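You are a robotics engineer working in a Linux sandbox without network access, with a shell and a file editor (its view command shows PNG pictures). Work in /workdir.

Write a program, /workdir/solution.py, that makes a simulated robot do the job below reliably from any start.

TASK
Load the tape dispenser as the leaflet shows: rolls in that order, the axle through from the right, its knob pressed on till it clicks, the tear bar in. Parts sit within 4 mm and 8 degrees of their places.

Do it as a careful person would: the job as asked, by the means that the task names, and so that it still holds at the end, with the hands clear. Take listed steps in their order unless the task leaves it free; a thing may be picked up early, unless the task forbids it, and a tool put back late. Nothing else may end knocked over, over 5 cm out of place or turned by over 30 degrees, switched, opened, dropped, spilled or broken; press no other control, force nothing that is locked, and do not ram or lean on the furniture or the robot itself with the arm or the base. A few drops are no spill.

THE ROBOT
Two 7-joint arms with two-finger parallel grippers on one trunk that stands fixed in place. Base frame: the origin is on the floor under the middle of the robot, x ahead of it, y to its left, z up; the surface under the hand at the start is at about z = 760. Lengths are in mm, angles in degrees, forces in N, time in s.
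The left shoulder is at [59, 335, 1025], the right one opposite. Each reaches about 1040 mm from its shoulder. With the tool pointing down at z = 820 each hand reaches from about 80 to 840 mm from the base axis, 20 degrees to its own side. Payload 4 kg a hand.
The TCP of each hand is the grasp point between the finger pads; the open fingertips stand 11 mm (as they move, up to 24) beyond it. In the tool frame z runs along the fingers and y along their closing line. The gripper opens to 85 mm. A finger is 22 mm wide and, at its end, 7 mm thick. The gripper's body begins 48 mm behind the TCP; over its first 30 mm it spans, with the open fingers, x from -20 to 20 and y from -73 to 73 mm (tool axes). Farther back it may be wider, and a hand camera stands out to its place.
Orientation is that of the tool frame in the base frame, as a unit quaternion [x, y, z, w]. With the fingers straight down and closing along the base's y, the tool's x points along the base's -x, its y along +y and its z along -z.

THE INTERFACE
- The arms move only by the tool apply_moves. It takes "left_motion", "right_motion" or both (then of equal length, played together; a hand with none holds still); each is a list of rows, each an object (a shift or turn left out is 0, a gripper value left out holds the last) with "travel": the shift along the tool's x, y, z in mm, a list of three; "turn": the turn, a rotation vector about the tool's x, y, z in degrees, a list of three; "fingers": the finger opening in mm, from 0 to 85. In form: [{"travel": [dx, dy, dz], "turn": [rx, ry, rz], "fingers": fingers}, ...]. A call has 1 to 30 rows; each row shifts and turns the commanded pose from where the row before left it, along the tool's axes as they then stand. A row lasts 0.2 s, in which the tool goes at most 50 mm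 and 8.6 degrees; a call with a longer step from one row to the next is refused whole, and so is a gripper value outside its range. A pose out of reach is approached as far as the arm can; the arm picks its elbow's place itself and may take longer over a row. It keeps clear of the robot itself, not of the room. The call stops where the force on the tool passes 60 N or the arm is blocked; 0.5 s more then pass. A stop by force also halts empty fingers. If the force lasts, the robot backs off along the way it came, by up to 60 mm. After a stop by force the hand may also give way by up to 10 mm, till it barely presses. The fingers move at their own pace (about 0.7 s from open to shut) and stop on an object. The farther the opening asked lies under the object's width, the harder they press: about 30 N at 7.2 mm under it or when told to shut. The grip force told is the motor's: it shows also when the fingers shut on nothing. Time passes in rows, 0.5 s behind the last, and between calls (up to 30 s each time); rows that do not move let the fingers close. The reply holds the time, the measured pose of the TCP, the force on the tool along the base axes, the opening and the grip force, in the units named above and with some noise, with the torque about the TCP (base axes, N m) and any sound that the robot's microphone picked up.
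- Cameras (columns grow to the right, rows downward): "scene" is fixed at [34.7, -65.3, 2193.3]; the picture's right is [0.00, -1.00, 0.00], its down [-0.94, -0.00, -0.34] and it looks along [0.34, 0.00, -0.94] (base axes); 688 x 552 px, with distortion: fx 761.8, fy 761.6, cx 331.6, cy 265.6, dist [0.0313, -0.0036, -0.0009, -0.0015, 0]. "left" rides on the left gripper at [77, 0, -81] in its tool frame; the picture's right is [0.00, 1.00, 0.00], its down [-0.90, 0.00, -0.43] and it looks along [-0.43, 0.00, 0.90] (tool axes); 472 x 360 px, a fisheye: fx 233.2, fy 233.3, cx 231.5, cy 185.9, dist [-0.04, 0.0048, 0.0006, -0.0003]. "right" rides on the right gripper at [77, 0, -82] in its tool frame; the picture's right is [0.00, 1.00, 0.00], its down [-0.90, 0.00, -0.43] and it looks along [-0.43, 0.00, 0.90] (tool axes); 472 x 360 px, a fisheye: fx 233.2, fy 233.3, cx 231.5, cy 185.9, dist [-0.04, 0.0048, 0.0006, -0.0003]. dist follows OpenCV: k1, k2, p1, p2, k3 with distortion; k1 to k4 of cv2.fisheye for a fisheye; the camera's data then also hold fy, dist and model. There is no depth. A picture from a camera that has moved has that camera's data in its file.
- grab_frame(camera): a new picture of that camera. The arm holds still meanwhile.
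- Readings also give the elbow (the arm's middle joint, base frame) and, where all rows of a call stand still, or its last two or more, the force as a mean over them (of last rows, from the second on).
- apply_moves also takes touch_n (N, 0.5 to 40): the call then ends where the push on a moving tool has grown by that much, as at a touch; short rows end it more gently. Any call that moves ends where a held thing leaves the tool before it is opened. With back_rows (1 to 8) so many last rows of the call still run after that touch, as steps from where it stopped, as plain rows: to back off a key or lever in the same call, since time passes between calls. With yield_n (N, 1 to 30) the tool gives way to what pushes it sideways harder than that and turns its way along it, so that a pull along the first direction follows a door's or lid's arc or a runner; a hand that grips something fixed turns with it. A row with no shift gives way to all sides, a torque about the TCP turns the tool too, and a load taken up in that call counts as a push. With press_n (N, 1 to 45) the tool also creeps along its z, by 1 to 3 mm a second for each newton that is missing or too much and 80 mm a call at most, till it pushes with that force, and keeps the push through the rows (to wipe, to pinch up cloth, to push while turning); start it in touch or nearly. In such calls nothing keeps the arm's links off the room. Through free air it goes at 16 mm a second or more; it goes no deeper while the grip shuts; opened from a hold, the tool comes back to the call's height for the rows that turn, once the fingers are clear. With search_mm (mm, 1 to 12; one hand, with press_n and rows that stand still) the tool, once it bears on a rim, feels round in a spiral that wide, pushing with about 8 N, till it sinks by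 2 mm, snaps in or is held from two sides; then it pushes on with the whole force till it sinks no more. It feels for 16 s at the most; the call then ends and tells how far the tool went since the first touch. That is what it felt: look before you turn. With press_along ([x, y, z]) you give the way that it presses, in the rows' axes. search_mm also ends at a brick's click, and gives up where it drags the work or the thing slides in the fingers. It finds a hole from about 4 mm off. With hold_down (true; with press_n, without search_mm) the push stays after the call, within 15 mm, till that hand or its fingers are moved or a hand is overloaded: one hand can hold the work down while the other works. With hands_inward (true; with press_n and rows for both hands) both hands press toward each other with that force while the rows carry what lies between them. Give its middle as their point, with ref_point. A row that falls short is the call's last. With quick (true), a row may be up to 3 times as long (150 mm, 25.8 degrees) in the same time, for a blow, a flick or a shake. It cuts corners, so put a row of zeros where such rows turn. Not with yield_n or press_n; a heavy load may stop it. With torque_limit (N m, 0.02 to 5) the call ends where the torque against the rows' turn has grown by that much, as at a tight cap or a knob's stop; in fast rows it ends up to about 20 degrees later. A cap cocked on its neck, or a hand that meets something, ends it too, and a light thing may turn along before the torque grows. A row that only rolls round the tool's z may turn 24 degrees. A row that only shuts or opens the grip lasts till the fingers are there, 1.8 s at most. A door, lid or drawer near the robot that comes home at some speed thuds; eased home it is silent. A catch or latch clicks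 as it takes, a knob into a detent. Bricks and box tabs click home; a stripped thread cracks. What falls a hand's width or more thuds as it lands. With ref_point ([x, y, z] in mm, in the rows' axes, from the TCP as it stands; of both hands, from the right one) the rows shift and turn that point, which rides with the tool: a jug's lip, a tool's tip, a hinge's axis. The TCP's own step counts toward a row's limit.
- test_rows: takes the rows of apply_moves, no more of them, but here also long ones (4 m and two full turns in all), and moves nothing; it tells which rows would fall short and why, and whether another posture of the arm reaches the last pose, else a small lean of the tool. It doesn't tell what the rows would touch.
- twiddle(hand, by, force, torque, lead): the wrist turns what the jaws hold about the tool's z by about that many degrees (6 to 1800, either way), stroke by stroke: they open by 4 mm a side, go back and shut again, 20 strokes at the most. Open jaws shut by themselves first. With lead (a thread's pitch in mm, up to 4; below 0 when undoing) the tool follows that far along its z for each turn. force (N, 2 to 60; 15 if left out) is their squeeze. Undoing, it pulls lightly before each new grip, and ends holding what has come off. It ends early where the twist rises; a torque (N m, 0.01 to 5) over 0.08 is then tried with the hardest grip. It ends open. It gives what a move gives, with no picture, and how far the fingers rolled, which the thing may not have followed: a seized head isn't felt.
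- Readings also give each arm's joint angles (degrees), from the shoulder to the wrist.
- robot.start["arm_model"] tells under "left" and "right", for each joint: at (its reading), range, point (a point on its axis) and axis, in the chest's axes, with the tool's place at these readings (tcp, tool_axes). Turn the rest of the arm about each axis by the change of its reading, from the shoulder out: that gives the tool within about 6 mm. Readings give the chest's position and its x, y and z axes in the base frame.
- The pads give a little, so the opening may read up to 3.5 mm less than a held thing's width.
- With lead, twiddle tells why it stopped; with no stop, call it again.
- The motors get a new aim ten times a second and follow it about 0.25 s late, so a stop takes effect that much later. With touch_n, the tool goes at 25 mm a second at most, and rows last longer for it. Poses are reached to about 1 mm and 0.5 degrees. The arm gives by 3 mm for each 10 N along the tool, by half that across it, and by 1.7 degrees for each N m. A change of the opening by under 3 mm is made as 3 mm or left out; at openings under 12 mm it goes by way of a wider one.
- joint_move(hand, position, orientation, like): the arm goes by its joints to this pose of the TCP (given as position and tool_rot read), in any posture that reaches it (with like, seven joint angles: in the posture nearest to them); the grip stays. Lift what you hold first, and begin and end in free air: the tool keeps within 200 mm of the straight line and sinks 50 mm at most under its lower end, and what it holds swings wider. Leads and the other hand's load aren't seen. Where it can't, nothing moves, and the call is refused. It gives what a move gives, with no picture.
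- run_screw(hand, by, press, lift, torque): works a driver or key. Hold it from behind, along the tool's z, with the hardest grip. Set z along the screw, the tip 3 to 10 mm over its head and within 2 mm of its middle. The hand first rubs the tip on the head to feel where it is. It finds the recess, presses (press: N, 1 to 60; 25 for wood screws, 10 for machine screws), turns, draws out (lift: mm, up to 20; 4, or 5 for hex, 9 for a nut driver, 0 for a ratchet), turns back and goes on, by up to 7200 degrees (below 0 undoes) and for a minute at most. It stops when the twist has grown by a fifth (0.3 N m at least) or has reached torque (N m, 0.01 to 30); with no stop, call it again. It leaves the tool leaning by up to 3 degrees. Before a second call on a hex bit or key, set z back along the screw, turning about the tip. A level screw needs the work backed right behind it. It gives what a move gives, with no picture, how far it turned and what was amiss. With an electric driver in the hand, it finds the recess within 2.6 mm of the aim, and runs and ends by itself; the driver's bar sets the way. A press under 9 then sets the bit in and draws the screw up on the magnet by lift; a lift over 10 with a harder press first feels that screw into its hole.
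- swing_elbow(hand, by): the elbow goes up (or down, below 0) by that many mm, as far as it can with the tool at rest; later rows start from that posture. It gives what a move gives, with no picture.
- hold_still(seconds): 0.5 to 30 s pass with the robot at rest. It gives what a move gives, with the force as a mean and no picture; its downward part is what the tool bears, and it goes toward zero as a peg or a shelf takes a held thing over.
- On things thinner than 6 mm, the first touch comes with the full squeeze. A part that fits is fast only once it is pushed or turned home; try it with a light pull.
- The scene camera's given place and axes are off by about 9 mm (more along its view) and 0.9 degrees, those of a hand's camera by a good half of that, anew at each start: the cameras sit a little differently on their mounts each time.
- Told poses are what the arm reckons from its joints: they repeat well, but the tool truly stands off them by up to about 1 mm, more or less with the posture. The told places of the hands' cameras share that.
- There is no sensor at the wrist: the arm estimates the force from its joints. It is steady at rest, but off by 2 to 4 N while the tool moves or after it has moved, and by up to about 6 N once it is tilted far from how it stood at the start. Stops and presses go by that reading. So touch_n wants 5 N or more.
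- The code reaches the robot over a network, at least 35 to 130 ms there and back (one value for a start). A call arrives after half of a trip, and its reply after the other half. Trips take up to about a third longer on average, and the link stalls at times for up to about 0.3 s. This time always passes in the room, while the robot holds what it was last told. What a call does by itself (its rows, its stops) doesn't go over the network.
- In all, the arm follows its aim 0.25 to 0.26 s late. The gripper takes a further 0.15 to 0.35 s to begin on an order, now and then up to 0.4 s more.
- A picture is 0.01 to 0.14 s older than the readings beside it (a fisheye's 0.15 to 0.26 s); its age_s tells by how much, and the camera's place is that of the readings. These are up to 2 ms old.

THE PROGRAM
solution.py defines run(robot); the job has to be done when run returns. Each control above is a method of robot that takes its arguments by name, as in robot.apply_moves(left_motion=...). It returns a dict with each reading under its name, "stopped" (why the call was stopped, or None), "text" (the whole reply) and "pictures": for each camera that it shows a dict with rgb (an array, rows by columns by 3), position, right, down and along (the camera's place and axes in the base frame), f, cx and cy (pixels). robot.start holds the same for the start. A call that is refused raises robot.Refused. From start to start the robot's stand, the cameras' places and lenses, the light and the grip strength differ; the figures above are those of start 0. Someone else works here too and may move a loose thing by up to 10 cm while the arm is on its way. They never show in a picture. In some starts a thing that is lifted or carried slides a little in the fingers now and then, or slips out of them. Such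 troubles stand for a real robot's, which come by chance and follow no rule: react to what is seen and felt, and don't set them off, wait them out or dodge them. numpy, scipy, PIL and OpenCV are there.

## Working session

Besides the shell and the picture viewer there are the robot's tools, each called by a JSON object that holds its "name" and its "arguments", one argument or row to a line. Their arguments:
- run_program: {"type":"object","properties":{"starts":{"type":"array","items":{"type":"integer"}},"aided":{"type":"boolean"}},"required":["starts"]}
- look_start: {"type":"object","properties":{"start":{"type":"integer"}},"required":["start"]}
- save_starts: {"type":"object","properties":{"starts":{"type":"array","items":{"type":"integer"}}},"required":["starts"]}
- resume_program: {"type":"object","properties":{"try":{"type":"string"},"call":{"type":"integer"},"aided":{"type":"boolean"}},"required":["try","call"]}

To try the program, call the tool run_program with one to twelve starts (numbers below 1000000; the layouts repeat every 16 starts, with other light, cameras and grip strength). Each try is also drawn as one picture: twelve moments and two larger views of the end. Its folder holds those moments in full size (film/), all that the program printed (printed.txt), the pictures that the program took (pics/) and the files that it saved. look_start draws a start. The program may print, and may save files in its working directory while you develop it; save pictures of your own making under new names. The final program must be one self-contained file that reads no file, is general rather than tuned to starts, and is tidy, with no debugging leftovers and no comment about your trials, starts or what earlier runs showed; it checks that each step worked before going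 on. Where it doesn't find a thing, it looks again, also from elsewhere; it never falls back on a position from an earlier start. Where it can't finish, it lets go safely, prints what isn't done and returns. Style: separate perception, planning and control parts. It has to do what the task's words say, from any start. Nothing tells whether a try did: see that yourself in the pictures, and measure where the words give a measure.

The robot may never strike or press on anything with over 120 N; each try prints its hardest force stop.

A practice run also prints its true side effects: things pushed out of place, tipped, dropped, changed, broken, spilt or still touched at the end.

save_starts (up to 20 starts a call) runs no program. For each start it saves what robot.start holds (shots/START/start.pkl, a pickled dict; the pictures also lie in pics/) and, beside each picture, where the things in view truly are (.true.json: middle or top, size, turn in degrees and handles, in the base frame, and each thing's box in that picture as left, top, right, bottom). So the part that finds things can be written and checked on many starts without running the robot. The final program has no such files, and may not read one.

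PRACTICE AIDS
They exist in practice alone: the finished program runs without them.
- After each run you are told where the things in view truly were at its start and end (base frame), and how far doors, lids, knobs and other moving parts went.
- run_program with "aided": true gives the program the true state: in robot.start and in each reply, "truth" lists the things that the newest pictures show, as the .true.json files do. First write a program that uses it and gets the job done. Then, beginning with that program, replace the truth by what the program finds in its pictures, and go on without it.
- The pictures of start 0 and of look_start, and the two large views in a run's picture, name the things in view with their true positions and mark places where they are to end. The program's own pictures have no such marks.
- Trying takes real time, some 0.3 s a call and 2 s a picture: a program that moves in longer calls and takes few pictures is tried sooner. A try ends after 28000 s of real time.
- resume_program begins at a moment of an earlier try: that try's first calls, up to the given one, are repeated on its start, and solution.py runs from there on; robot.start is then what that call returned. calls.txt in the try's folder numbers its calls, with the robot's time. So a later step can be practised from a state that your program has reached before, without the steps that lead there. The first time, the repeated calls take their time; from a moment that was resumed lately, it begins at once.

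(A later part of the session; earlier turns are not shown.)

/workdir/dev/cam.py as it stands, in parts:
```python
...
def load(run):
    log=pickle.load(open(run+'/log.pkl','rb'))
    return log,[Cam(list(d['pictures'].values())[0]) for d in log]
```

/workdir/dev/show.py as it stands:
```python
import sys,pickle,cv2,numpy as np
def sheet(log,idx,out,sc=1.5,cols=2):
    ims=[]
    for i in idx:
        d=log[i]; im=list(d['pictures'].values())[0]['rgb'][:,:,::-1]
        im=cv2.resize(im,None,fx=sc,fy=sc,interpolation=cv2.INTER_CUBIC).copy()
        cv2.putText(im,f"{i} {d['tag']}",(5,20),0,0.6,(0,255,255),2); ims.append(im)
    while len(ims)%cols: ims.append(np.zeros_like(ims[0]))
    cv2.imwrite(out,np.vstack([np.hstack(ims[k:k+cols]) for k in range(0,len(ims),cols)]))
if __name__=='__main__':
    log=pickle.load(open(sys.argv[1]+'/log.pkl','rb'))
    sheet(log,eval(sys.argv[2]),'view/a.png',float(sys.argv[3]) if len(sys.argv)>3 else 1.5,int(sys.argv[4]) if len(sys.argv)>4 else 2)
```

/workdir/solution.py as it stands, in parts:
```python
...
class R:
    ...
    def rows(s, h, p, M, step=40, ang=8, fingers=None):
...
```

```bash
cd /workdir
cat > dev/ctl0.py <<'EOF'
import numpy as np, pickle, time
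from scipy.spatial.transform import Rotation as Rot
np.set_printoptions(precision=2, suppress=True, linewidth=160)
X, Y, Z = np.eye(3)
DOWN = np.diag([-1.0, 1.0, -1.0])
def rot(axis, deg): return Rot.from_rotvec(np.radians(deg) * np.asarray(axis, float)).as_matrix()
def turn_of(M): return np.degrees(Rot.from_matrix(M).as_rotvec())
def turned(v): return Rot.from_rotvec(np.radians(v)).as_matrix()
SIDE = dict(left=1, right=-1)
def split(M, hand):
    z = M[:, 2]; ax = np.cross(-Z, z); s = np.linalg.norm(ax)
    tilt = ax / s * np.degrees(np.arctan2(s, -z[2])) if s > 1e-9 else np.zeros(3)
    yaw = turn_of(turned(tilt).T @ M @ DOWN.T)[2]
    mid = 150 * SIDE[hand]
    return tilt, (yaw - mid + 180) % 360 - 180 + mid
class Arm:
    def __init__(s, rig, name):
        s.rig, s.name = rig, name; s.sync()
    def get(s, k): return s.rig.last[s.name + '_' + k]
    def pose(s): return np.array(s.get('position'), float), Rot.from_quat(s.get('tool_rot')).as_matrix()
    def sync(s): s.p, s.M = s.pose()
    def row(s, p, M):
        tr = np.round(s.M.T @ (p - s.p), 1); tu = np.round(turn_of(s.M.T @ M), 2)
        s.p = s.p + s.M @ tr; s.M = s.M @ turned(tu)
        return dict(travel=tr.tolist(), turn=tu.tolist())
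    def line(s, p, M, step):
        p0 = s.p; t0, y0 = split(s.M, s.name); t1, y1 = split(M, s.name)
        n = int(max(1, np.ceil(np.linalg.norm(p - p0) / step), np.ceil(np.hypot(np.linalg.norm(t1 - t0), y1 - y0) / 8)))
        return [s.row(p0 + (p - p0) * k, turned(t0 + (t1 - t0) * k) @ rot(Z, y0 + (y1 - y0) * k) @ DOWN) for k in np.arange(1, n + 1) / n]
    def send(s, rows, **kw):
        for i in range(0, len(rows), 30):
            s.rig.last = s.rig.robot.apply_moves(**{s.name + '_motion': rows[i:i + 30]}, **kw)
            extra = [l for l in s.rig.last['text'].split('\n') if not l.startswith(('left_', 'right_', 't:', 'chest')) and 'joints allow' not in l]
            if extra or s.rig.last['stopped']: print('   !', s.rig.last['t'], s.name, s.rig.last['stopped'], extra)
            if s.rig.last['stopped']:
                s.sync(); return s.rig.last['stopped']
    def go(s, p, M=None, step=40, fingers=None, exact=False, **kw):
        p = np.array(p, float); M = s.M if M is None else M
        if exact: rows = s.line(p + 3 * Z, rot(Z, 1.5) @ M, step) + [s.row(p, M)]
        else: rows = s.line(p, M, step)
        if fingers is not None: rows[0]['fingers'] = fingers
        if not kw: rows.append(dict(travel=[0, 0, 0]))
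        st = s.send(rows, **kw)
        q, N = s.pose()
        if np.linalg.norm(q - s.p) > 1.2 or np.linalg.norm(turn_of(N @ s.M.T)) > 0.7: print('   off', s.name, q - s.p, turn_of(N @ s.M.T), s.get('wrist_force'), s.get('joint angles'))
        return st
    def grip(s, w):
        s.send([dict(fingers=w)]); return s.get('width')
    def up(s, z=900, **kw): return s.go([s.p[0], s.p[1], max(z, s.p[2])], **kw)
class Rig:
    def __init__(s, robot):
        s.robot = robot; s.last = robot.start; s.log = []; s.known = {}
        s.arm = {h: Arm(s, h) for h in SIDE}; s.note(robot.start, False)
    def note(s, d, tell=True):
        for t in d.get('truth', []): s.known[t['name']] = t
    def snap(s, cam, tag=''):
        g = s.robot.grab_frame(camera=cam); d = dict(s.last); d.update(g); d['tag'] = tag; d['cam'] = cam
        s.log.append(d); s.note(d); return d
    def T(s, key):
        t = [v for k, v in s.known.items() if key in k and 'marker' not in k][0]
        return np.array(t['centre'], float), t['yaw'], t['tilt']
    def save(s): pickle.dump(s.log, open('log.pkl', 'wb'))
def tool(psi, t, s, yaw): return rot(Z, psi) @ rot(Y, -t) @ rot(X, s) @ rot(Z, yaw) @ DOWN
def reach(hand, p, M): return np.linalg.norm(p - 309.5 * M[:, 2] - [60, 335 * SIDE[hand], 1025])
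EOF
cat > dev/e5.py <<'EOF'
ORDER = 'teal yellow purple red green orange blue'.split()
def stand(r):
    c, yaw, _ = r.T('stand'); psi = yaw + 90
    return np.array([c[0], c[1], 771.]), psi, rot(Z, psi)
def least(hand, c, psi, s, yaw, depth, tmax=24):
    for t in range(0, tmax + 1, 2):
        M = tool(psi, t, s, yaw); d = max(reach(hand, c - depth * M[:, 2] + dz * Z, M) for dz in (0, 70))
        if d < 700: break
    return t + max(0, d - 700) * 2, t
def job(r):
    L, Rt = r.arm['left'], r.arm['right']
    PARK = dict(left=[400, 330, 1000], right=[400, -330, 1000])
    for a in (Rt, L): a.go(PARK[a.name], tool(0, 0, 0, 90 * SIDE[a.name])); r.snap(a.name, 'park')
    cur = None
    for k, col in enumerate(ORDER):
        c, _, _ = r.T(col + ' tape'); o, psi, S = stand(r); slot = o + S @ [13, 62.1 - 20.7 * k + 0.3, 36]
        opts = []
        for h in SIDE:
            for s in (0, 5, 10, 15):
                s = -s * SIDE[h]; c1, t1 = least(h, c, 0, s, 90, 16); c2, t2 = least(h, slot, psi, s, 90, 16)
                opts.append((max(c1, c2) + 0.9 * abs(s) + (4 if cur is not None and h != cur.name else 0), h, s, t1, t2))
        _, h, s, t1, t2 = min(opts); a = r.arm[h]; print(col, min(opts))
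        if cur is not None and cur is not a: cur.up(950); cur.go(PARK[cur.name])
        cur = a
        M = tool(0, t1, s, 90); a.go(c - 16 * M[:, 2] + 70 * Z, M, fingers=60, exact=True); r.snap(h, 'over ' + col)
        c2, yw, tl = r.T(col + ' tape')
        if np.linalg.norm(c2 - c) > 2:
            print('MOVED', col, c, c2, yw, tl); c = c2; M = tool(yw, t1, s, 90); a.go(c - 16 * M[:, 2] + 70 * Z, M, exact=True)
        c = c + [0.4, 0, 0]
        a.go(c - 16 * M[:, 2] - 30 * M[:, 2], M, step=20); a.go(c - 16 * M[:, 2], M, step=10); w = a.grip(38); print('  w', w, a.get('grip_force'))
        a.go(a.p + 70 * Z, step=20)
        M = tool(psi, t2, s, 90); a.go(slot - 16 * M[:, 2] + 55 * Z, M, exact=True); r.snap(h, 'hover ' + col)
        o, psi, S = stand(r); slot2 = o + S @ [13, 62.1 - 20.7 * k + 0.3, 36]
        if np.linalg.norm(slot2 - slot) > 2:
            print('STAND MOVED', o, psi); slot = slot2; M = tool(psi, t2, s, 90); a.go(slot - 16 * M[:, 2] + 55 * Z, M, exact=True)
        c2, yw, tl = r.T(col + ' tape'); p, N = a.pose(); inh = N.T @ (c2 - p); print('  inhand', inh, yw, tl, 'w', a.get('width'))
        if np.linalg.norm(inh - [0, 0, 16]) > 20: print('LOST', c2, yw, tl); a.grip(60); continue
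        if np.linalg.norm(inh - [0, 0, 16]) < 1.5: inh = np.array([0, 0, 16.])
        a.go(slot - M @ inh + 18 * Z, step=12); a.go(slot - M @ inh, step=3, touch_n=8); print('  F', a.get('wrist_force'))
        a.grip(54); a.go(a.p - 30 * M[:, 2], step=15); a.up(890); r.snap(h, 'placed ' + col)
        c2, yw, tl = r.T(col + ' tape'); o, psi, S = stand(r); print('  placed', S.T @ (c2 - o), yw, tl, 'stand', o, psi)
    cur.up(950); cur.go(PARK[cur.name])
    # axle
    c, yw, _ = r.T('wooden axle'); head = c + rot(Z, yw) @ [0.4, -104, 0]
    M = tool(yw, 0, 0, -90); Rt.go(head - 16 * M[:, 2] + 70 * Z, M, fingers=50, exact=True); r.snap('right', 'over axle')
    c2, yw, tl = r.T('wooden axle')
    if np.linalg.norm(c2 - c) > 2:
        print('MOVED axle', c, c2, yw, tl); c = c2; head = c + rot(Z, yw) @ [0.4, -104, 0]; M = tool(yw, 0, 0, -90); Rt.go(head - 16 * M[:, 2] + 70 * Z, M, exact=True)
    Rt.go(head - 14 * M[:, 2], step=15); print('axle w', Rt.grip(0), Rt.get('grip_force')); Rt.go(Rt.p + 50 * Z, step=15)
    o, psi, S = stand(r); home = o + S @ [13, -95.5 - 14, 36]
    _, t = least('right', home - 215 * Y, psi, 0, -90, 14); M = tool(psi, t, 0, -90)
    Rt.go(home - 14 * M[:, 2] - 225 * S[:, 1] + 30 * Z, M); Rt.go(home - 14 * M[:, 2] - 220 * S[:, 1], M, exact=True); r.snap('right', 'axle held')
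    c2, yw, tl = r.T('wooden axle'); print('axle', c2, yw, tl, 'want', o + S @ [13, -95.5 - 14 - 220 + 104, 36], 'stand', stand(r)[:2])
    stop = o + S @ [13, 95.5 + 12, 36]; _, t2 = least('left', stop, psi, 0, 270, 14, 40); N = tool(psi, t2, 0, 270)
    L.go(stop - 14 * N[:, 2] + 80 * Z + 10 * Y, N, fingers=36); r.snap('left', 'over stop'); L.go(stop - 14 * N[:, 2] + 10 * Y, N, exact=True, step=20); L.go(stop - 14 * N[:, 2], step=5); r.snap('left', 'stop')
    for d in (195, 120, 50, 20, -4):
        st = Rt.go(home - 14 * M[:, 2] - d * S[:, 1], step=5, touch_n=12); r.snap('left' if d < 30 else 'right', f'axle {d}')
        print(' push', d, st, Rt.get('wrist_force'), L.get('wrist_force'), r.T('wooden axle'), stand(r)[:2])
        if st: break
    L.go(L.p + 8 * Y, step=8); L.up(890)
    c, yw, _ = r.T('knob'); _, t1 = least('left', c, 0, 0, 270, 18); M = tool(0, t1, 0, 270)
    L.go(c - 18 * M[:, 2] + 70 * Z, M, fingers=44, exact=True); r.snap('left', 'over knob')
    c2, yw, tl = r.T('knob')
    if np.linalg.norm(c2 - c) > 2:
        print('MOVED knob', c, c2, yw, tl); c = c2; M = tool(yw - 180, t1, 0, 270); L.go(c - 18 * M[:, 2] + 70 * Z, M, exact=True)
    L.go(c - 18 * M[:, 2] + 2 * Y, step=15); print('knob w', L.grip(0), L.get('grip_force')); L.up(870, step=20)
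    o, psi, S = stand(r); seat = o + S @ [13, 95.5 + 2 + 11 + 2, 36]; N = tool(psi, t2, 0, 270)
    L.go(seat - 18 * N[:, 2] + 22 * S[:, 1] + 50 * Z, N); L.go(seat - 18 * N[:, 2] + 22 * S[:, 1], N, exact=True, step=20); r.snap('left', 'knob held'); print('knob', r.T('knob'), 'want', seat + 20 * S[:, 1])
    for d in (12, 9, 6, 3, 0, -3, -6, -9, -12, -15):
        st = L.go(seat - 18 * N[:, 2] + d * S[:, 1], step=3); txt = r.last['text']
        print(' press', d, st, L.get('wrist_force'), Rt.get('wrist_force'), L.pose()[0] - L.p, Rt.pose()[0] - Rt.p)
        if st or 'click' in txt or abs(L.get('wrist_force')[1]) > 45: break
    r.snap('left', 'pressed'); print(r.T('knob'), r.T('wooden axle'), stand(r)[:2])
    L.go(L.p + 3 * Y); L.grip(44); Rt.grip(44); L.up(900); Rt.up(900); r.snap('left', 'knob done'); print(r.T('knob'), r.T('wooden axle'), stand(r)[:2]); L.go(PARK['left'])
    c, yw, _ = r.T('tear bar'); M = tool(yw + 90, 0, 0, -90); Rt.go(c + 90 * Z, M, fingers=24, exact=True); r.snap('right', 'over bar')
    c2, yw, tl = r.T('tear bar')
    if np.linalg.norm(c2 - c) > 2:
        print('MOVED bar', c, c2, yw, tl); c = c2; M = tool(yw + 90, 0, 0, -90); Rt.go(c + 90 * Z, M, exact=True)
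    Rt.go(c + 24 * Z + 0.4 * X, step=15); print('bar w', Rt.grip(0)); Rt.up(880, step=15)
    o, psi, S = stand(r); seat = o + S @ [-32.2, 0.3, 40 + 24]; M = tool(psi, 0, 0, -90)
    Rt.go(seat + 45 * Z, M); Rt.go(seat + 27 * Z, M, exact=True); r.snap('right', 'bar held'); print('bar', r.T('tear bar'), 'want', seat + 3 * Z, stand(r)[:2])
    st = Rt.go(seat - 3 * Z, step=3, touch_n=8); print('bar down', Rt.pose()[0] - seat, Rt.get('wrist_force')); r.snap('right', 'bar in')
    Rt.grip(16); Rt.up(900); r.snap('right', 'end'); o, psi, S = stand(r)
    for n in [c + ' tape' for c in ORDER] + ['wooden axle', 'knob', 'tear bar']: c, yw, tl = r.T(n); print(n, S.T @ (c - o), yw - psi, tl)
def run(robot):
    r = Rig(robot); t0 = time.time()
    try: job(r)
    finally: r.save(); print('wall', time.time() - t0)
EOF
cat dev/ctl0.py dev/e5.py > solution.py
```

```text
(no output)
```

{"name": "run_program", "arguments": {
  "starts": [0],
  "aided": true
}}

```text
start 0: the program ran to its end; ended at 226 s after 170 calls; force stops 0; side effects: none; picture: runs/008_start0/film.png
truly, at the start (base frame, mm): teal tape roll middle [623.0, 144.0, 794.0], turned 0.0 degrees; yellow tape roll middle [513.0, 48.0, 794.0], turned 0.0 degrees; purple tape roll middle [513.0, 96.0, 794.0], turned 0.0 degrees; red tape roll middle [513.0, 192.0, 794.0], turned 0.0 degrees; green tape roll middle [623.0, 96.0, 794.0], turned 0.0 degrees; orange tape roll middle [513.0, 144.0, 794.0], turned 0.0 degrees; blue tape roll middle [623.0, 192.0, 794.0], turned 0.0 degrees; wooden axle middle [513.0, -390.0, 796.0], turned 0.0 degrees; tear bar middle [500.0, -150.0, 783.0], turned -90.0 degrees; red axle knob middle [514.0, -10.0, 785.0], turned 180.0 degrees; black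 tape roll middle [513.0, 240.0, 794.0], turned 0.0 degrees; pink tape roll middle [623.0, 240.0, 794.0], turned 0.0 degrees; tape project board middle [575.0, -130.0, 776.0], turned -90.0 degrees; tape stand middle [607.0, -110.0, 799.0], turned -90.0 degrees; tape dispenser leaflet middle [782.0, 250.0, 893.0], turned -90.0 degrees; green marker middle [775.0, -140.0, 789.0], turned -179.0 degrees
truly, at the end (base frame, mm): teal tape roll middle [617.0, -47.0, 808.0], turned 0.0 degrees; yellow tape roll middle [616.0, -68.0, 808.0], turned 0.0 degrees; purple tape roll middle [616.0, -89.0, 808.0], turned 0.0 degrees; red tape roll middle [618.0, -109.0, 808.0], turned 179.0 degrees; green tape roll middle [619.0, -130.0, 808.0], turned 179.0 degrees; orange tape roll middle [616.0, -151.0, 808.0], turned 0.0 degrees; blue tape roll middle [619.0, -171.0, 808.0], turned 179.0 degrees; wooden axle middle [618.0, -116.0, 807.0], turned 0.0 degrees; tear bar middle [572.0, -110.0, 811.0], turned -90.0 degrees; red axle knob middle [619.0, -1.0, 807.0], turned 180.0 degrees; tape stand middle [605.0, -109.0, 799.0], turned -90.0 degrees; tape project board middle [575.0, -130.0, 776.0], turned -90.0 degrees; green marker middle [775.0, -140.0, 789.0], turned -179.0 degrees; blue marker middle [793.0, -139.0, 790.0], turned 0.0 degrees; cap of the green marker middle [776.0, -191.0, 790.0], turned -179.0 degrees; black tape roll middle [513.0, 240.0, 794.0], turned 0.0 degrees

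 press 3 None [1.8, 0.8, -1.3] [2.5, -4.3, 1.3] [0.56 0.39 0.24] [ 0.1  -2.71 -0.09]
   off left [0.76 1.39 0.34] [ 0.32 -0.16 -0.16] [1.2, 3.4, -0.4] [35.0, 57.9, 12.1, 53.9, -10.6, 69.1, -114.7]
 press 0 None [1.2, 3.4, -0.4] [2.5, -4.3, 1.2] [0.76 1.39 0.34] [ 0.1  -2.71 -0.09]
   off left [0.66 3.89 0.14] [ 0.24 -0.08  0.17] [1.8, 6.2, 0.2] [35.0, 57.9, 12.1, 53.7, -10.7, 69.2, -114.9]
 press -3 None [1.8, 6.2, 0.2] [2.4, -5.1, 1.1] [0.66 3.89 0.14] [ 0.1  -3.31 -0.09]
   off left [0.86 5.49 0.24] [ 0.24 -0.08  0.17] [1.8, 7.8, 2.0] [35.1, 58.1, 12.2, 53.3, -10.6, 69.5, -115.1]
 press -6 None [1.8, 7.8, 2.0] [1.6, -7.2, 0.2] [0.86 5.49 0.24] [ 0.2  -4.41 -0.29]
   off left [0.96 7.79 0.34] [ 0.48 -0.    0.33] [-0.3, 11.4, 2.8] [35.2, 58.4, 12.2, 52.7, -10.6, 70.0, -115.3]
 press -9 None [-0.3, 11.4, 2.8] [2.0, -7.7, -0.6] [0.96 7.79 0.34] [ 0.1  -5.01  0.01]
   off left [ 1.76 10.09  0.24] [ 0.64 -0.    0.33] [-0.6, 13.2, 2.8] [35.3, 58.6, 12.3, 52.2, -10.5, 70.4, -115.5]
 press -12 None [-0.6, 13.2, 2.8] [1.8, -7.8, -0.3] [ 1.76 10.09  0.24] [ 0.2  -5.41  0.11]
   off left [ 2.36 11.89  0.34] [0.89 0.08 0.33] [-1.0, 14.6, 3.2] [35.4, 59.0, 12.5, 51.5, -10.4, 70.9, -115.8]
 press -15 None [-1.0, 14.6, 3.2] [2.0, -7.8, 0.4] [ 2.36 11.89  0.34] [ 0.6  -6.51 -0.19]
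(array([622.,  -4., 807.]), -180.0, 90) (array([ 621., -118.,  807.]), -1.0, 90) (array([ 608., -110.,  771.]), 0.0)
   off left [2.26 8.89 0.34] [ 0.72 -0.08  0.33] [0.0, 11.2, 2.4] [35.4, 58.8, 12.4, 51.9, -10.5, 70.5, -115.7]
(array([619.,  -1., 807.]), 180.0, 90) (array([ 618., -116.,  807.]), 0.0, 90) (array([ 605., -109.,  771.]), 0.0)
bar w 3.9
bar (array([ 573., -109.,  837.]), -90.0, 0) want [ 572.8 -108.7  838. ] (array([ 605., -109.,  771.]), 0.0)
   ! 223.7 right stopped in row 8 (right hand): the force on the tool changed by as much as was asked; the commanded pose now lies on the row's line, as far along as the tool got ["stopped in row 8 (right hand): the force on the tool changed by as much as was asked; the commanded pose now lies on the row's line, as far along as the tool got"]
bar down [ 0.3  0.9 10.5] [-0.8, -0.6, 0.9]
teal tape [12. 62. 37.] 0.0 90
yellow tape [11. 41. 37.] 0.0 90
purple tape [11. 20. 37.] 0.0 90
red tape [13.  0. 37.] 179.0 90
green tape [ 14. -21.  37.] 179.0 90
orange tape [ 11. -42.  37.] 0.0 90
blue tape [ 14. -62.  37.] 179.0 90
wooden axle [13. -7. 36.] 0.0 90
knob [ 14. 108.  36.] 180.0 90
tear bar [-33.  -1.  40.] -90.0 0
wall 1068.9899463653564
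```

```bash
cd /workdir; cat runs/008_start0/printed.txt | cut -c1-260
```

```text
teal (2.0, 'left', 0, 0, 2)
  w 45.3 22.8
  inhand [-0.22  0.31 15.9 ] 0.0 90 w 45.3
   off left [0.47 0.51 1.06] [-0.08 -0.19 -0.  ] [0.6, 1.0, 2.2] [28.0, 62.1, -19.1, 47.1, 19.1, 71.3, 47.0]
  F [0.6, 1.0, 2.2]
  placed [11. 63. 36.] 0.0 90 stand [ 607. -110.  771.] 0.0
yellow (4.0, 'left', 0, 0, 4)
  w 45.3 23.8
  inhand [ 0.8   0.14 16.13] 0.0 90 w 45.3
  F [0.5, 0.9, 2.0]
  placed [11. 42. 36.] 0.0 90 stand [ 607. -110.  771.] 0.0
purple (4.0, 'right', 0, 0, 0)
  w 45.3 23.2
  inhand [-0.28 -0.02 15.9 ] -1.0 90 w 45.3
  F [0.2, -0.8, 0.5]
  placed [11. 21. 37.] 0.0 90 stand [ 607. -110.  771.] 0.0
red (4.0, 'right', 0, 4, 0)
  w 45.3 23.2
  inhand [-0.19 -0.25 16.1 ] -142.0 90 w 45.3
   off right [-0.24 -0.2   1.49] [-0.24  0.08  0.17] [0.8, 0.3, 1.9] [27.3, 51.5, 12.2, 68.3, -10.6, 61.5, -104.3]
  F [0.8, 0.3, 1.9]
  placed [15.  0. 37.] -180.0 90 stand [ 607. -110.  771.] 0.0
green (8.0, 'right', 0, 8, 0)
  w 45.3 23.1
  inhand [ 0.43  0.48 16.7 ] -179.0 90 w 45.3
  F [1.5, -0.8, 0.8]
  placed [ 15. -20.  36.] 180.0 90 stand [ 607. -110.  771.] 0.0
orange (0.0, 'right', 0, 0, 0)
  w 45.3 23.2
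  inhand [-0.18 -0.08 16.8 ] -1.0 90 w 45.3
   off right [ 0.23 -0.09  1.52] [ 0.08 -0.08  0.16] [0.7, -1.3, 2.1] [23.6, 49.6, 12.0, 72.4, -10.8, 59.0, -100.1]
  F [0.7, -1.3, 2.1]
  placed [ 11. -41.  36.] 0.0 90 stand [ 607. -110.  771.] 0.0
blue (21.5, 'right', 15, 8, 0)
  w 45.3 26.3
  inhand [ 0.41 -0.44 16.44] -174.0 90 w 45.3
   off right [0.02 0.3  1.54] [-0.12  0.26 -0.13] [0.1, -1.4, 3.6] [9.2, 47.7, 3.2, 78.3, -21.2, 54.3, -84.7]
  F [0.1, -1.4, 3.6]
  placed [ 15. -62.  36.] -180.0 90 stand [ 607. -110.  771.] 0.0
axle w 27.6 29.9
axle [ 620. -336.  807.] 13.0 91 want [ 620.  -335.5  807. ] stand (array([ 607., -110.,  771.]), 0.0)
 push 195 None [0.0, -1.6, -0.2] [1.1, 0.0, -0.4] (array([ 620., -311.,  806.]), 23.0, 91) (array([ 607., -110.,  771.]), 0.0)
 push 120 None [1.0, -1.3, -0.9] [1.1, 0.0, -0.5] (array([ 620., -236.,  807.]), -1.0, 90) (array([ 607., -110.,  771.]), 0.0)
 push 50 None [1.0, -0.4, 0.2] [1.1, 0.0, -0.4] (array([ 620., -165.,  807.]), -2.0, 90) (array([ 607., -110.,  771.]), 0.0)
 push 20 None [1.7, -1.9, -0.5] [1.0, 0.0, -0.4] (array([ 620., -136.,  807.]), -3.0, 90) (array([ 607., -110.,  771.]), 0.0)
   off right [-0.2  -3.31  0.11] [-0.16 -0.    0.17] [1.4, -4.7, 0.7] [2.1, 49.3, -17.4, 76.0, 16.0, 57.1, 67.6]
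 push -4 None [1.4, -4.7, 0.7] [1.0, 0.0, -0.5] (array([ 620., -115.,  807.]), 0.0, 90) (array([ 607., -109.,  771.]), 0.0)
knob w 27.6 29.9
knob (array([620.,  21., 807.]), -179.0, 90) want [620.   21.5 807. ]
 press 12 None [0.3, 0.8, -0.3] [2.4, -4.4, 1.3] [ 0.16 -0.11 -0.26] [ 0.1  -2.81  0.01]
 press 9 None [-1.4, 1.9, -0.6] [2.5, -4.5, 1.3] [ 0.46  0.89 -0.16] [ 0.1  -2.81 -0.09]
 press 6 None [1.1, 0.8, -0.9] [2.5, -4.5, 1.3] [0.36 0.39 0.14] [ 0.1  -2.81 -0.09]
 press 3 None [1.8, 0.8, -1.3] [2.5, -4.3, 1.3] [0.56 0.39 0.24] [ 0.1  -2.71 -0.09]
   off left [0.76 1.39 0.34] [ 0.32 -0.16 -0.16] [1.2, 3.4, -0.4] [35.0, 57.9, 12.1, 53.9, -10.6, 69.1, -114.7]
 press 0 None [1.2, 3.4, -0.4] [2.5, -4.3, 1.2] [0.76 1.39 0.34] [ 0.1  -2.71 -0.09]
   off left [0.66 3.89 0.14] [ 0.24 -0.08  0.17] [1.8, 6.2, 0.2] [35.0, 57.9, 12.1, 53.7, -10.7, 69.2, -114.9]
 press -3 None [1.8, 6.2, 0.2] [2.4, -5.1, 1.1] [0.66 3.89 0.14] [ 0.1  -3.31 -0.09]
   off left [0.86 5.49 0.24] [ 0.24 -0.08  0.17] [1.8, 7.8, 2.0] [35.1, 58.1, 12.2, 53.3, -10.6, 69.5, -115.1]
 press -6 None [1.8, 7.8, 2.0] [1.6, -7.2, 0.2] [0.86 5.49 0.24] [ 0.2  -4.41 -0.29]
   off left [0.96 7.79 0.34] [ 0.48 -0.    0.33] [-0.3, 11.4, 2.8] [35.2, 58.4, 12.2, 52.7, -10.6, 70.0, -115.3]
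 press -9 None [-0.3, 11.4, 2.8] [2.0, -7.7, -0.6] [0.96 7.79 0.34] [ 0.1  -5.01  0.01]
   off left [ 1.76 10.09  0.24] [ 0.64 -0.    0.33] [-0.6, 13.2, 2.8] [35.3, 58.6, 12.3, 52.2, -10.5, 70.4, -115.5]
 press -12 None [-0.6, 13.2, 2.8] [1.8, -7.8, -0.3] [ 1.76 10.09  0.24] [ 0.2  -5.41  0.11]
   off left [ 2.36 11.89  0.34] [0.89 0.08 0.33] [-1.0, 14.6, 3.2] [35.4, 59.0, 12.5, 51.5, -10.4, 70.9, -115.8]
 press -15 None [-1.0, 14.6, 3.2] [2.0, -7.8, 0.4] [ 2.36 11.89  0.34] [ 0.6  -6.51 -0.19]
(array([622.,  -4., 807.]), -180.0, 90) (array([ 621., -118.,  807.]), -1.0, 90) (array([ 608., -110.,  771.]), 0.0)
   off left [2.26 8.89 0.34] [ 0.72 -0.08  0.33] [0.0, 11.2, 2.4] [35.4, 58.8, 12.4, 51.9, -10.5, 70.5, -115.7]
(array([619.,  -1., 807.]), 180.0, 90) (array([ 618., -116.,  807.]), 0.0, 90) (array([ 605., -109.,  771.]), 0.0)
bar w 3.9
bar (array([ 573., -109.,  837.]), -90.0, 0) want [ 572.8 -108.7  838. ] (array([ 605., -109.,  771.]), 0.0)
   ! 223.7 right stopped in row 8 (right hand): the force on the tool changed by as much as was asked; the commanded pose now lies on the row's line, as far along as the tool got ["stopped in row 8 (right hand): the force on the tool changed by as much as was 
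bar down [ 0.3  0.9 10.5] [-0.8, -0.6, 0.9]
teal tape [12. 62. 37.] 0.0 90
yellow tape [11. 41. 37.] 0.0 90
purple tape [11. 20. 37.] 0.0 90
red tape [13.  0. 37.] 179.0 90
green tape [ 14. -21.  37.] 179.0 90
orange tape [ 11. -42.  37.] 0.0 90
blue tape [ 14. -62.  37.] 179.0 90
wooden axle [13. -7. 36.] 0.0 90
knob [ 14. 108.  36.] 180.0 90
tear bar [-33.  -1.  40.] -90.0 0
wall 1068.9899463653564
```

```bash
cd /workdir
python3 -c "
import pickle
for i,d in enumerate(pickle.load(open('runs/008_start0/log.pkl','rb'))): print(i,d['tag'],d['cam'][0],d['t'],end=' | ')"; grep -n "" runs/008_start0/calls.txt | sed -n '118,170p' | cut -d: -f2 | tr '\n' ';'; python3 dev/show.py runs/008_start0 "[2,3,4,20,21,22,24,26,32,33,36,38]" 1 3
```

```text
0 park r 3.2 | 1 park l 6.5 | 2 over teal l 9.1 | 3 hover teal l 17.1 | 4 placed teal l 23.9 | 5 over yellow l 25.8 | 6 hover yellow l 34.1 | 7 placed yellow l 41.4 | 8 over purple r 51.5 | 9 hover purple r 60.4 | 10 placed purple r 67.3 | 11 over red r 70.0 | 12 hover red r 79.1 | 13 placed red r 86.1 | 14 over green r 88.4 | 15 hover green r 97.1 | 16 placed green r 104.2 | 17 over orange r 106.8 | 18 hover orange r 114.8 | 19 placed orange r 121.6 | 20 over blue r 124.5 | 21 hover blue r 133.5 | 22 placed blue r 140.6 | 23 over axle r 149.7 | 24 axle held r 157.5 | 25 over stop l 162.9 | 26 stop l 166.2 | 27 axle 195 r 167.9 | 28 axle 120 r 171.6 | 29 axle 50 r 175.1 | 30 axle 20 l 176.9 | 31 axle -4 l 178.6 | 32 over knob l 182.4 | 33 knob held l 190.3 | 34 pressed l 202.8 | 35 knob done l 209.1 | 36 over bar r 213.9 | 37 bar held r 221.4 | 38 bar in r 223.7 | 39 end r 226.2 | 118 166.2 s apply_moves;119 166.3 s grab_frame;120 167.9 s apply_moves;121 168.0 s grab_frame;122 171.6 s apply_moves;123 171.7 s grab_frame;124 175.1 s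 apply_moves;125 175.2 s grab_frame;126 176.9 s apply_moves;127 177.0 s grab_frame;128 178.6 s apply_moves;129 178.7 s grab_frame;130 179.7 s apply_moves;131 180.8 s apply_moves;132 182.4 s apply_moves;133 182.5 s grab_frame;134 184.3 s apply_moves;135 185.7 s apply_moves;136 187.2 s apply_moves;137 188.7 s apply_moves;138 190.3 s apply_moves;139 190.4 s grab_frame;140 192.0 s apply_moves;141 193.2 s apply_moves;142 194.3 s apply_moves;143 195.7 s apply_moves;144 196.9 s apply_moves;145 198.1 s apply_moves;146 199.2 s apply_moves;147 200.4 s apply_moves;148 201.6 s apply_moves;149 202.8 s apply_moves;150 202.9 s grab_frame;151 203.8 s apply_moves;152 205.2 s apply_moves;153 206.4 s apply_moves;154 207.6 s apply_moves;155 209.1 s apply_moves;156 209.2 s grab_frame;157 212.2 s apply_moves;158 213.9 s apply_moves;159 214.0 s grab_frame;160 215.9 s apply_moves;161 217.1 s apply_moves;162 218.8 s apply_moves;163 220.2 s apply_moves;164 221.4 s apply_moves;165 221.5 s grab_frame;166 223.7 s apply_moves;167 223.8 s grab_frame;168 225.0 s apply_moves;169 226.2 s apply_moves;170 226.3 s grab_frame;
```

View /workdir/view/a.png

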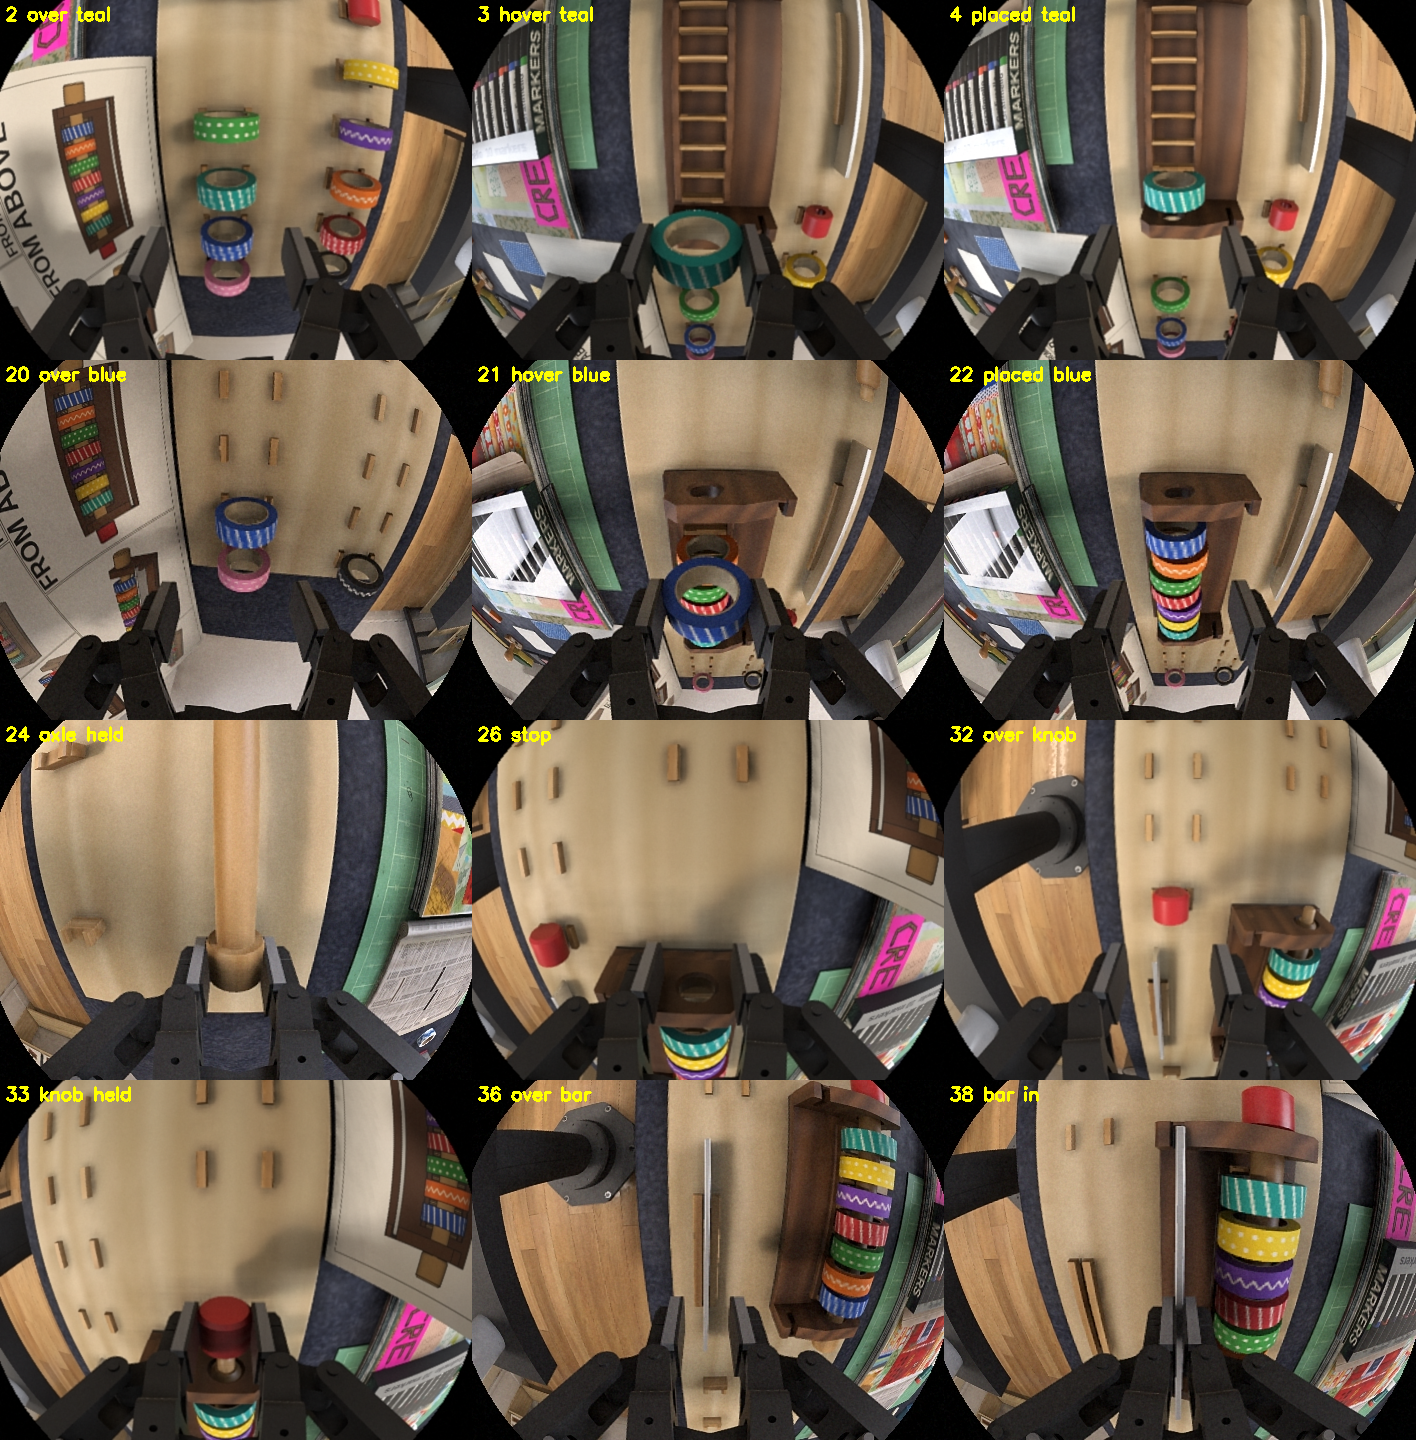

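```bash
cd /workdir; cat > dev/e6.py <<'EOF'
def run(robot):
    r = Rig(robot); L, Rt = r.arm['left'], r.arm['right']; t0=time.time()
    r.last = robot.hold_still(seconds=0.5); L.sync(); Rt.sync()
    l0, r0 = L.pose()[0], Rt.pose()[0]
    def rep(tag):
        r.snap('left', tag); print(tag, r.last['t'], 'L', L.pose()[0]-l0, L.get('wrist_force'), L.get('torque'), 'R', Rt.pose()[0]-r0, Rt.get('wrist_force'), r.T('knob')[0], r.T('wooden axle')[0], r.T('stand')[0], L.get('width'), L.get('grip_force'))
    def both(dl, dr, n):
        lr=[L.row(L.p+dl/n, L.M) for i in range(n)]+[dict(travel=[0,0,0])]*2; rr=[Rt.row(Rt.p+dr/n, Rt.M) for i in range(n)]+[dict(travel=[0,0,0])]*2
        r.last=robot.apply_moves(left_motion=lr, right_motion=rr)
        print('   ', r.last['stopped'], [l for l in r.last['text'].split('\n') if not l.startswith(('left_', 'right_', 't:', 'chest')) and 'joints allow' not in l], [k for k in r.last if not k.startswith(('left','right','chest'))])
    both(-24*Y, 0*Y, 6); rep('a')
    for i in range(9):
        both(-5*Y, 3*Y, 2); rep('p%d'%i)
        if 'click' in r.last['text'] or abs(L.get('wrist_force')[1])>44: break
    both(l0-22*Y-L.p, r0-Rt.p, 4); rep('back')
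    both(6*Y, 0*Y, 3); rep('pull')
    r.save(); print(time.time()-t0)
EOF
cat dev/ctl0.py dev/e6.py > solution.py
```

```text
(no output)
```

{"name": "resume_program", "arguments": {
  "try": "008_start0",
  "call": 138,
  "aided": true
}}

```text
start 0: the program ran to its end; ended at 211 s after 25 calls; force stops 0; side effects: tape axle is still touched; tape knob is still touched; picture: runs/009_start0/film.png
truly, at the start (base frame, mm): teal tape roll middle [623.0, 144.0, 794.0], turned 0.0 degrees; yellow tape roll middle [513.0, 48.0, 794.0], turned 0.0 degrees; purple tape roll middle [513.0, 96.0, 794.0], turned 0.0 degrees; red tape roll middle [513.0, 192.0, 794.0], turned 0.0 degrees; green tape roll middle [623.0, 96.0, 794.0], turned 0.0 degrees; orange tape roll middle [513.0, 144.0, 794.0], turned 0.0 degrees; blue tape roll middle [623.0, 192.0, 794.0], turned 0.0 degrees; wooden axle middle [513.0, -390.0, 796.0], turned 0.0 degrees; tear bar middle [500.0, -150.0, 783.0], turned -90.0 degrees; red axle knob middle [514.0, -10.0, 785.0], turned 180.0 degrees; black tape roll middle [513.0, 240.0, 794.0], turned 0.0 degrees; pink tape roll middle [623.0, 240.0, 794.0], turned 0.0 degrees; tape project board middle [575.0, -130.0, 776.0], turned -90.0 degrees; tape stand middle [607.0, -110.0, 799.0], turned -90.0 degrees; tape dispenser leaflet middle [782.0, 250.0, 893.0], turned -90.0 degrees; green marker middle [775.0, -140.0, 789.0], turned -179.0 degrees
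truly, at the end (base frame, mm): teal tape roll middle [623.0, -47.0, 807.0], turned -1.0 degrees; yellow tape roll middle [622.0, -68.0, 808.0], turned -1.0 degrees; purple tape roll middle [622.0, -89.0, 807.0], turned -1.0 degrees; red tape roll middle [625.0, -110.0, 808.0], turned 179.0 degrees; green tape roll middle [625.0, -130.0, 808.0], turned 179.0 degrees; orange tape roll middle [622.0, -151.0, 807.0], turned -1.0 degrees; blue tape roll middle [625.0, -172.0, 808.0], turned 179.0 degrees; wooden axle middle [624.0, -147.0, 807.0], turned 0.0 degrees; tear bar middle [500.0, -150.0, 783.0], turned -90.0 degrees; red axle knob middle [629.0, 46.0, 810.0], turned -173.0 degrees; tape project board middle [575.0, -130.0, 776.0], turned -90.0 degrees; tape stand middle [611.0, -110.0, 799.0], turned -91.0 degrees; cap of the green marker middle [776.0, -191.0, 790.0], turned -179.0 degrees; cap of the blue marker middle [794.0, -190.0, 790.0], turned 0.0 degrees; green marker middle [775.0, -140.0, 789.0], turned -179.0 degrees; pink tape roll middle [624.0, 240.0, 794.0], turned 0.0 degrees
807.] [ 607. -109.  799.] 27.6 29.3
    None [] ['stopped', 'text', 't', 'truth', 'pictures']
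p2 198.0 L [  2.7 -23.4  -0.3] [-3.2, 20.0, 3.6] [0.04, 0.12, -0.12] R [ 0.3 -1.8  0. ] [-0.2, -15.6, 2.4] [622.  -2. 807.] [ 621. -117.  807.] [ 608. -108.  799.] 27.6 29.9
    None [] ['stopped', 'text', 't', 'truth', 'pictures']
p3 199.4 L [  2.9 -23.8  -0.2] [-3.3, 24.9, 5.5] [0.1, 0.23, -0.18] R [ 0.3 -1.8  0. ] [-0.8, -19.2, 2.1] [623.  -2. 807.] [ 621. -117.  807.] [ 608. -109.  799.] 27.6 29.7
    None ['heard: snap'] ['stopped', 'text', 't', 'heard', 'truth', 'pictures']
p4 200.9 L [  3.9 -25.9  -0.7] [-3.3, 27.5, 4.3] [0.26, 0.33, -0.33] R [ 1.1 -1.2 -0.2] [-0.8, -21.2, 2.0] [624.  -2. 807.] [ 622. -116.  807.] [ 609. -110.  799.] 27.6 30.3
    None [] ['stopped', 'text', 't', 'truth', 'pictures']
p5 202.3 L [  5.1 -27.9  -0.7] [-1.4, 30.7, 5.5] [0.1, 0.42, -0.46] R [ 1.9 -0.3 -0.1] [0.4, -24.9, 2.4] [625.  -5. 807.] [ 624. -118.  807.] [ 610. -112.  799.] 27.6 30.2
    None [] ['stopped', 'text', 't', 'truth', 'pictures']
p6 203.9 L [  6.3 -29.2  -0.9] [-2.3, 35.5, 5.7] [0.03, 0.38, -0.55] R [ 2.4 -1.8 -0.3] [1.0, -28.9, 1.9] [626.  -6. 807.] [ 624. -120.  807.] [ 611. -113.  799.] 27.6 29.9
    None [] ['stopped', 'text', 't', 'truth', 'pictures']
p7 205.3 L [  7.1 -29.9  -0.7] [-5.2, 37.5, 6.9] [-0.13, 0.46, -0.73] R [ 2.4 -2.1 -0.3] [1.5, -34.3, 2.8] [627.  -6. 807.] [ 625. -120.  807.] [ 611. -113.  799.] 27.6 29.5
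    stopped in row 4 (left hand): the arm was blocked; the commanded pose is now the measured one ['stops so far: 1', 'stopped in row 4 (left hand): the arm was blocked; the commanded pose is now the measured one'] ['stopped', 'text', 't', 'stops so far', 'stopped in row 4 (left hand)', 'truth', 'pictures']
p8 207.3 L [  7.8 -30.2  -0.5] [0.0, 1.0, 0.2] [-0.06, 0.21, -0.13] R [ 2.4 -2.3 -0.3] [1.3, -2.0, -0.4] [628.  -7. 807.] [ 625. -120.  807.] [ 612. -114.  799.] 27.6 29.7
    None ['heard: pop', 'stops so far: 1'] ['stopped', 'text', 't', 'heard', 'stops so far', 'truth', 'pictures']
back 209.2 L [ 9.8 16.9  1.4] [1.4, -0.9, -0.1] [0.23, -0.09, -0.08] R [  1.9 -29.   -0.4] [-0.3, 0.4, 0.7] [629.  41. 810.] [ 624. -147.  807.] [ 611. -110.  799.] 27.6 29.7
    None ['stops so far: 1'] ['stopped', 'text', 't', 'stops so far', 'truth', 'pictures']
pull 210.8 L [ 9.2 22.7  1.5] [1.1, 0.0, -1.0] [0.09, -0.02, -0.02] R [  2.  -28.8  -0.3] [-0.4, 0.5, 0.9] [629.  46. 810.] [ 624. -147.  807.] [ 611. -110.  799.] 27.6 30.0
167.61066222190857
```

```bash
cd /workdir; ls runs
```

```text
002_start2
003_start0
004_start0
005_start0
006_start0
007_start0
008_start0
009_start0
```

```bash
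cd /workdir
cat > dev/e6.py <<'EOF'
def run(robot):
    r = Rig(robot); L, Rt = r.arm['left'], r.arm['right']; t0=time.time()
    r.last = robot.hold_still(seconds=0.5); L.sync(); Rt.sync()
    l0, r0 = L.pose()[0], Rt.pose()[0]
    def rep(tag):
        print('   ', r.last['stopped'], [l for l in r.last['text'].split('\n') if not l.startswith(('left_', 'right_', 't:', 'chest')) and 'joints allow' not in l], r.last.get('heard'))
        r.snap('left', tag); print(tag, r.last['t'], 'L', L.pose()[0]-l0, L.get('wrist_force'), 'R', Rt.pose()[0]-r0, Rt.get('wrist_force'), r.T('knob')[0], r.T('wooden axle')[0], r.T('stand')[:2], round(time.time()-t0))
    L.go(L.p-22*Y, step=4); rep('a')
    still=[dict(travel=[0,0,0])]
    mid=(L.pose()[0]+Rt.pose()[0])/2; ref=(Rt.pose()[1].T@(mid-Rt.pose()[0])).tolist()
    for f in (20,30,40):
        r.last=robot.apply_moves(left_motion=still*8,right_motion=still*8,press_n=f,hands_inward=True,ref_point=ref); rep('f%d'%f)
        if r.last.get('heard'): break
    r.last=robot.apply_moves(left_motion=still*2,right_motion=still*2); rep('after')
    r.last=robot.apply_moves(left_motion=[dict(fingers=44)],right_motion=[dict(fingers=44)]); rep('open')
    r.save(); print(time.time()-t0)
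EOF
cat dev/ctl0.py dev/e6.py > solution.py
```

```text
(no output)
```

{"name": "resume_program", "arguments": {
  "try": "008_start0",
  "call": 138,
  "aided": true
}}

```text
start 0: the program ran to its end; ended at 200 s after 11 calls; force stops 0; side effects: tape stand is still touched; tape axle is still touched; tape knob is still touched; picture: runs/010_start0/film.png
truly, at the start (base frame, mm): teal tape roll middle [623.0, 144.0, 794.0], turned 0.0 degrees; yellow tape roll middle [513.0, 48.0, 794.0], turned 0.0 degrees; purple tape roll middle [513.0, 96.0, 794.0], turned 0.0 degrees; red tape roll middle [513.0, 192.0, 794.0], turned 0.0 degrees; green tape roll middle [623.0, 96.0, 794.0], turned 0.0 degrees; orange tape roll middle [513.0, 144.0, 794.0], turned 0.0 degrees; blue tape roll middle [623.0, 192.0, 794.0], turned 0.0 degrees; wooden axle middle [513.0, -390.0, 796.0], turned 0.0 degrees; tear bar middle [500.0, -150.0, 783.0], turned -90.0 degrees; red axle knob middle [514.0, -10.0, 785.0], turned 180.0 degrees; black tape roll middle [513.0, 240.0, 794.0], turned 0.0 degrees; pink tape roll middle [623.0, 240.0, 794.0], turned 0.0 degrees; tape project board middle [575.0, -130.0, 776.0], turned -90.0 degrees; tape stand middle [607.0, -110.0, 799.0], turned -90.0 degrees; tape dispenser leaflet middle [782.0, 250.0, 893.0], turned -90.0 degrees; green marker middle [775.0, -140.0, 789.0], turned -179.0 degrees
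truly, at the end (base frame, mm): teal tape roll middle [616.0, -45.0, 808.0], turned -1.0 degrees; yellow tape roll middle [616.0, -66.0, 808.0], turned -1.0 degrees; purple tape roll middle [615.0, -86.0, 808.0], turned -1.0 degrees; red tape roll middle [615.0, -108.0, 808.0], turned -1.0 degrees; green tape roll middle [618.0, -128.0, 808.0], turned 179.0 degrees; orange tape roll middle [614.0, -149.0, 808.0], turned -1.0 degrees; blue tape roll middle [617.0, -170.0, 808.0], turned 179.0 degrees; wooden axle middle [617.0, -114.0, 808.0], turned 2.0 degrees; tear bar middle [500.0, -150.0, 783.0], turned -90.0 degrees; red axle knob middle [619.0, 0.0, 808.0], turned 178.0 degrees; tape project board middle [575.0, -130.0, 776.0], turned -90.0 degrees; tape stand middle [604.0, -108.0, 799.0], turned -91.0 degrees; cap of the green marker middle [776.0, -191.0, 790.0], turned -179.0 degrees; cap of the blue marker middle [794.0, -190.0, 790.0], turned 0.0 degrees; green marker middle [775.0, -140.0, 789.0], turned -179.0 degrees; cap of the orange marker middle [812.0, -190.0, 790.0], turned 1.0 degrees
   off left [ 0.43  1.7  -0.34] [ 0.08 -0.08  0.  ] [-0.2, 2.8, -0.2] [35.1, 57.8, 12.1, 54.0, -10.6, 69.0, -114.7]
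    None [] None
a 193.4 L [  0.4 -20.3  -0.3] [-0.2, 2.8, -0.2] R [ 0.   0.  -0.1] [2.5, -4.4, 1.3] [620.   0. 807.] [ 620. -114.  807.] (array([ 607., -109.,  799.]), -90.0) 19
    None [] None
f20 195.7 L [  1.2 -21.3  -0.3] [-4.7, 20.0, 3.8] R [0.4 0.5 0. ] [-0.7, -20.3, 1.2] [621.   0. 807.] [ 621. -114.  807.] (array([ 607., -108.,  799.]), -90.0) 35
    None ['heard: snap'] snap
f30 198.0 L [  2.3 -24.4  -0.6] [-4.9, 30.8, 7.1] R [ 1.2  3.3 -0.3] [-0.5, -29.2, 1.4] [622.  -1. 807.] [ 622. -114.  807.] (array([ 608., -108.,  799.]), -90.0) 55
    None [] None
after 199.0 L [  2.3 -24.4  -0.6] [-4.9, 30.7, 7.1] R [ 1.2  3.3 -0.3] [-0.4, -29.2, 1.5] [622.  -1. 807.] [ 622. -114.  807.] (array([ 608., -108.,  799.]), -90.0) 66
    None [] None
open 200.3 L [  7.1 -24.1  -2. ] [1.6, 29.5, 2.4] R [ 3.4  4.  -1.6] [2.2, -29.7, -0.9] [619.   0. 808.] [ 617. -114.  808.] (array([ 604., -108.,  799.]), -91.0) 75
75.07520270347595
```

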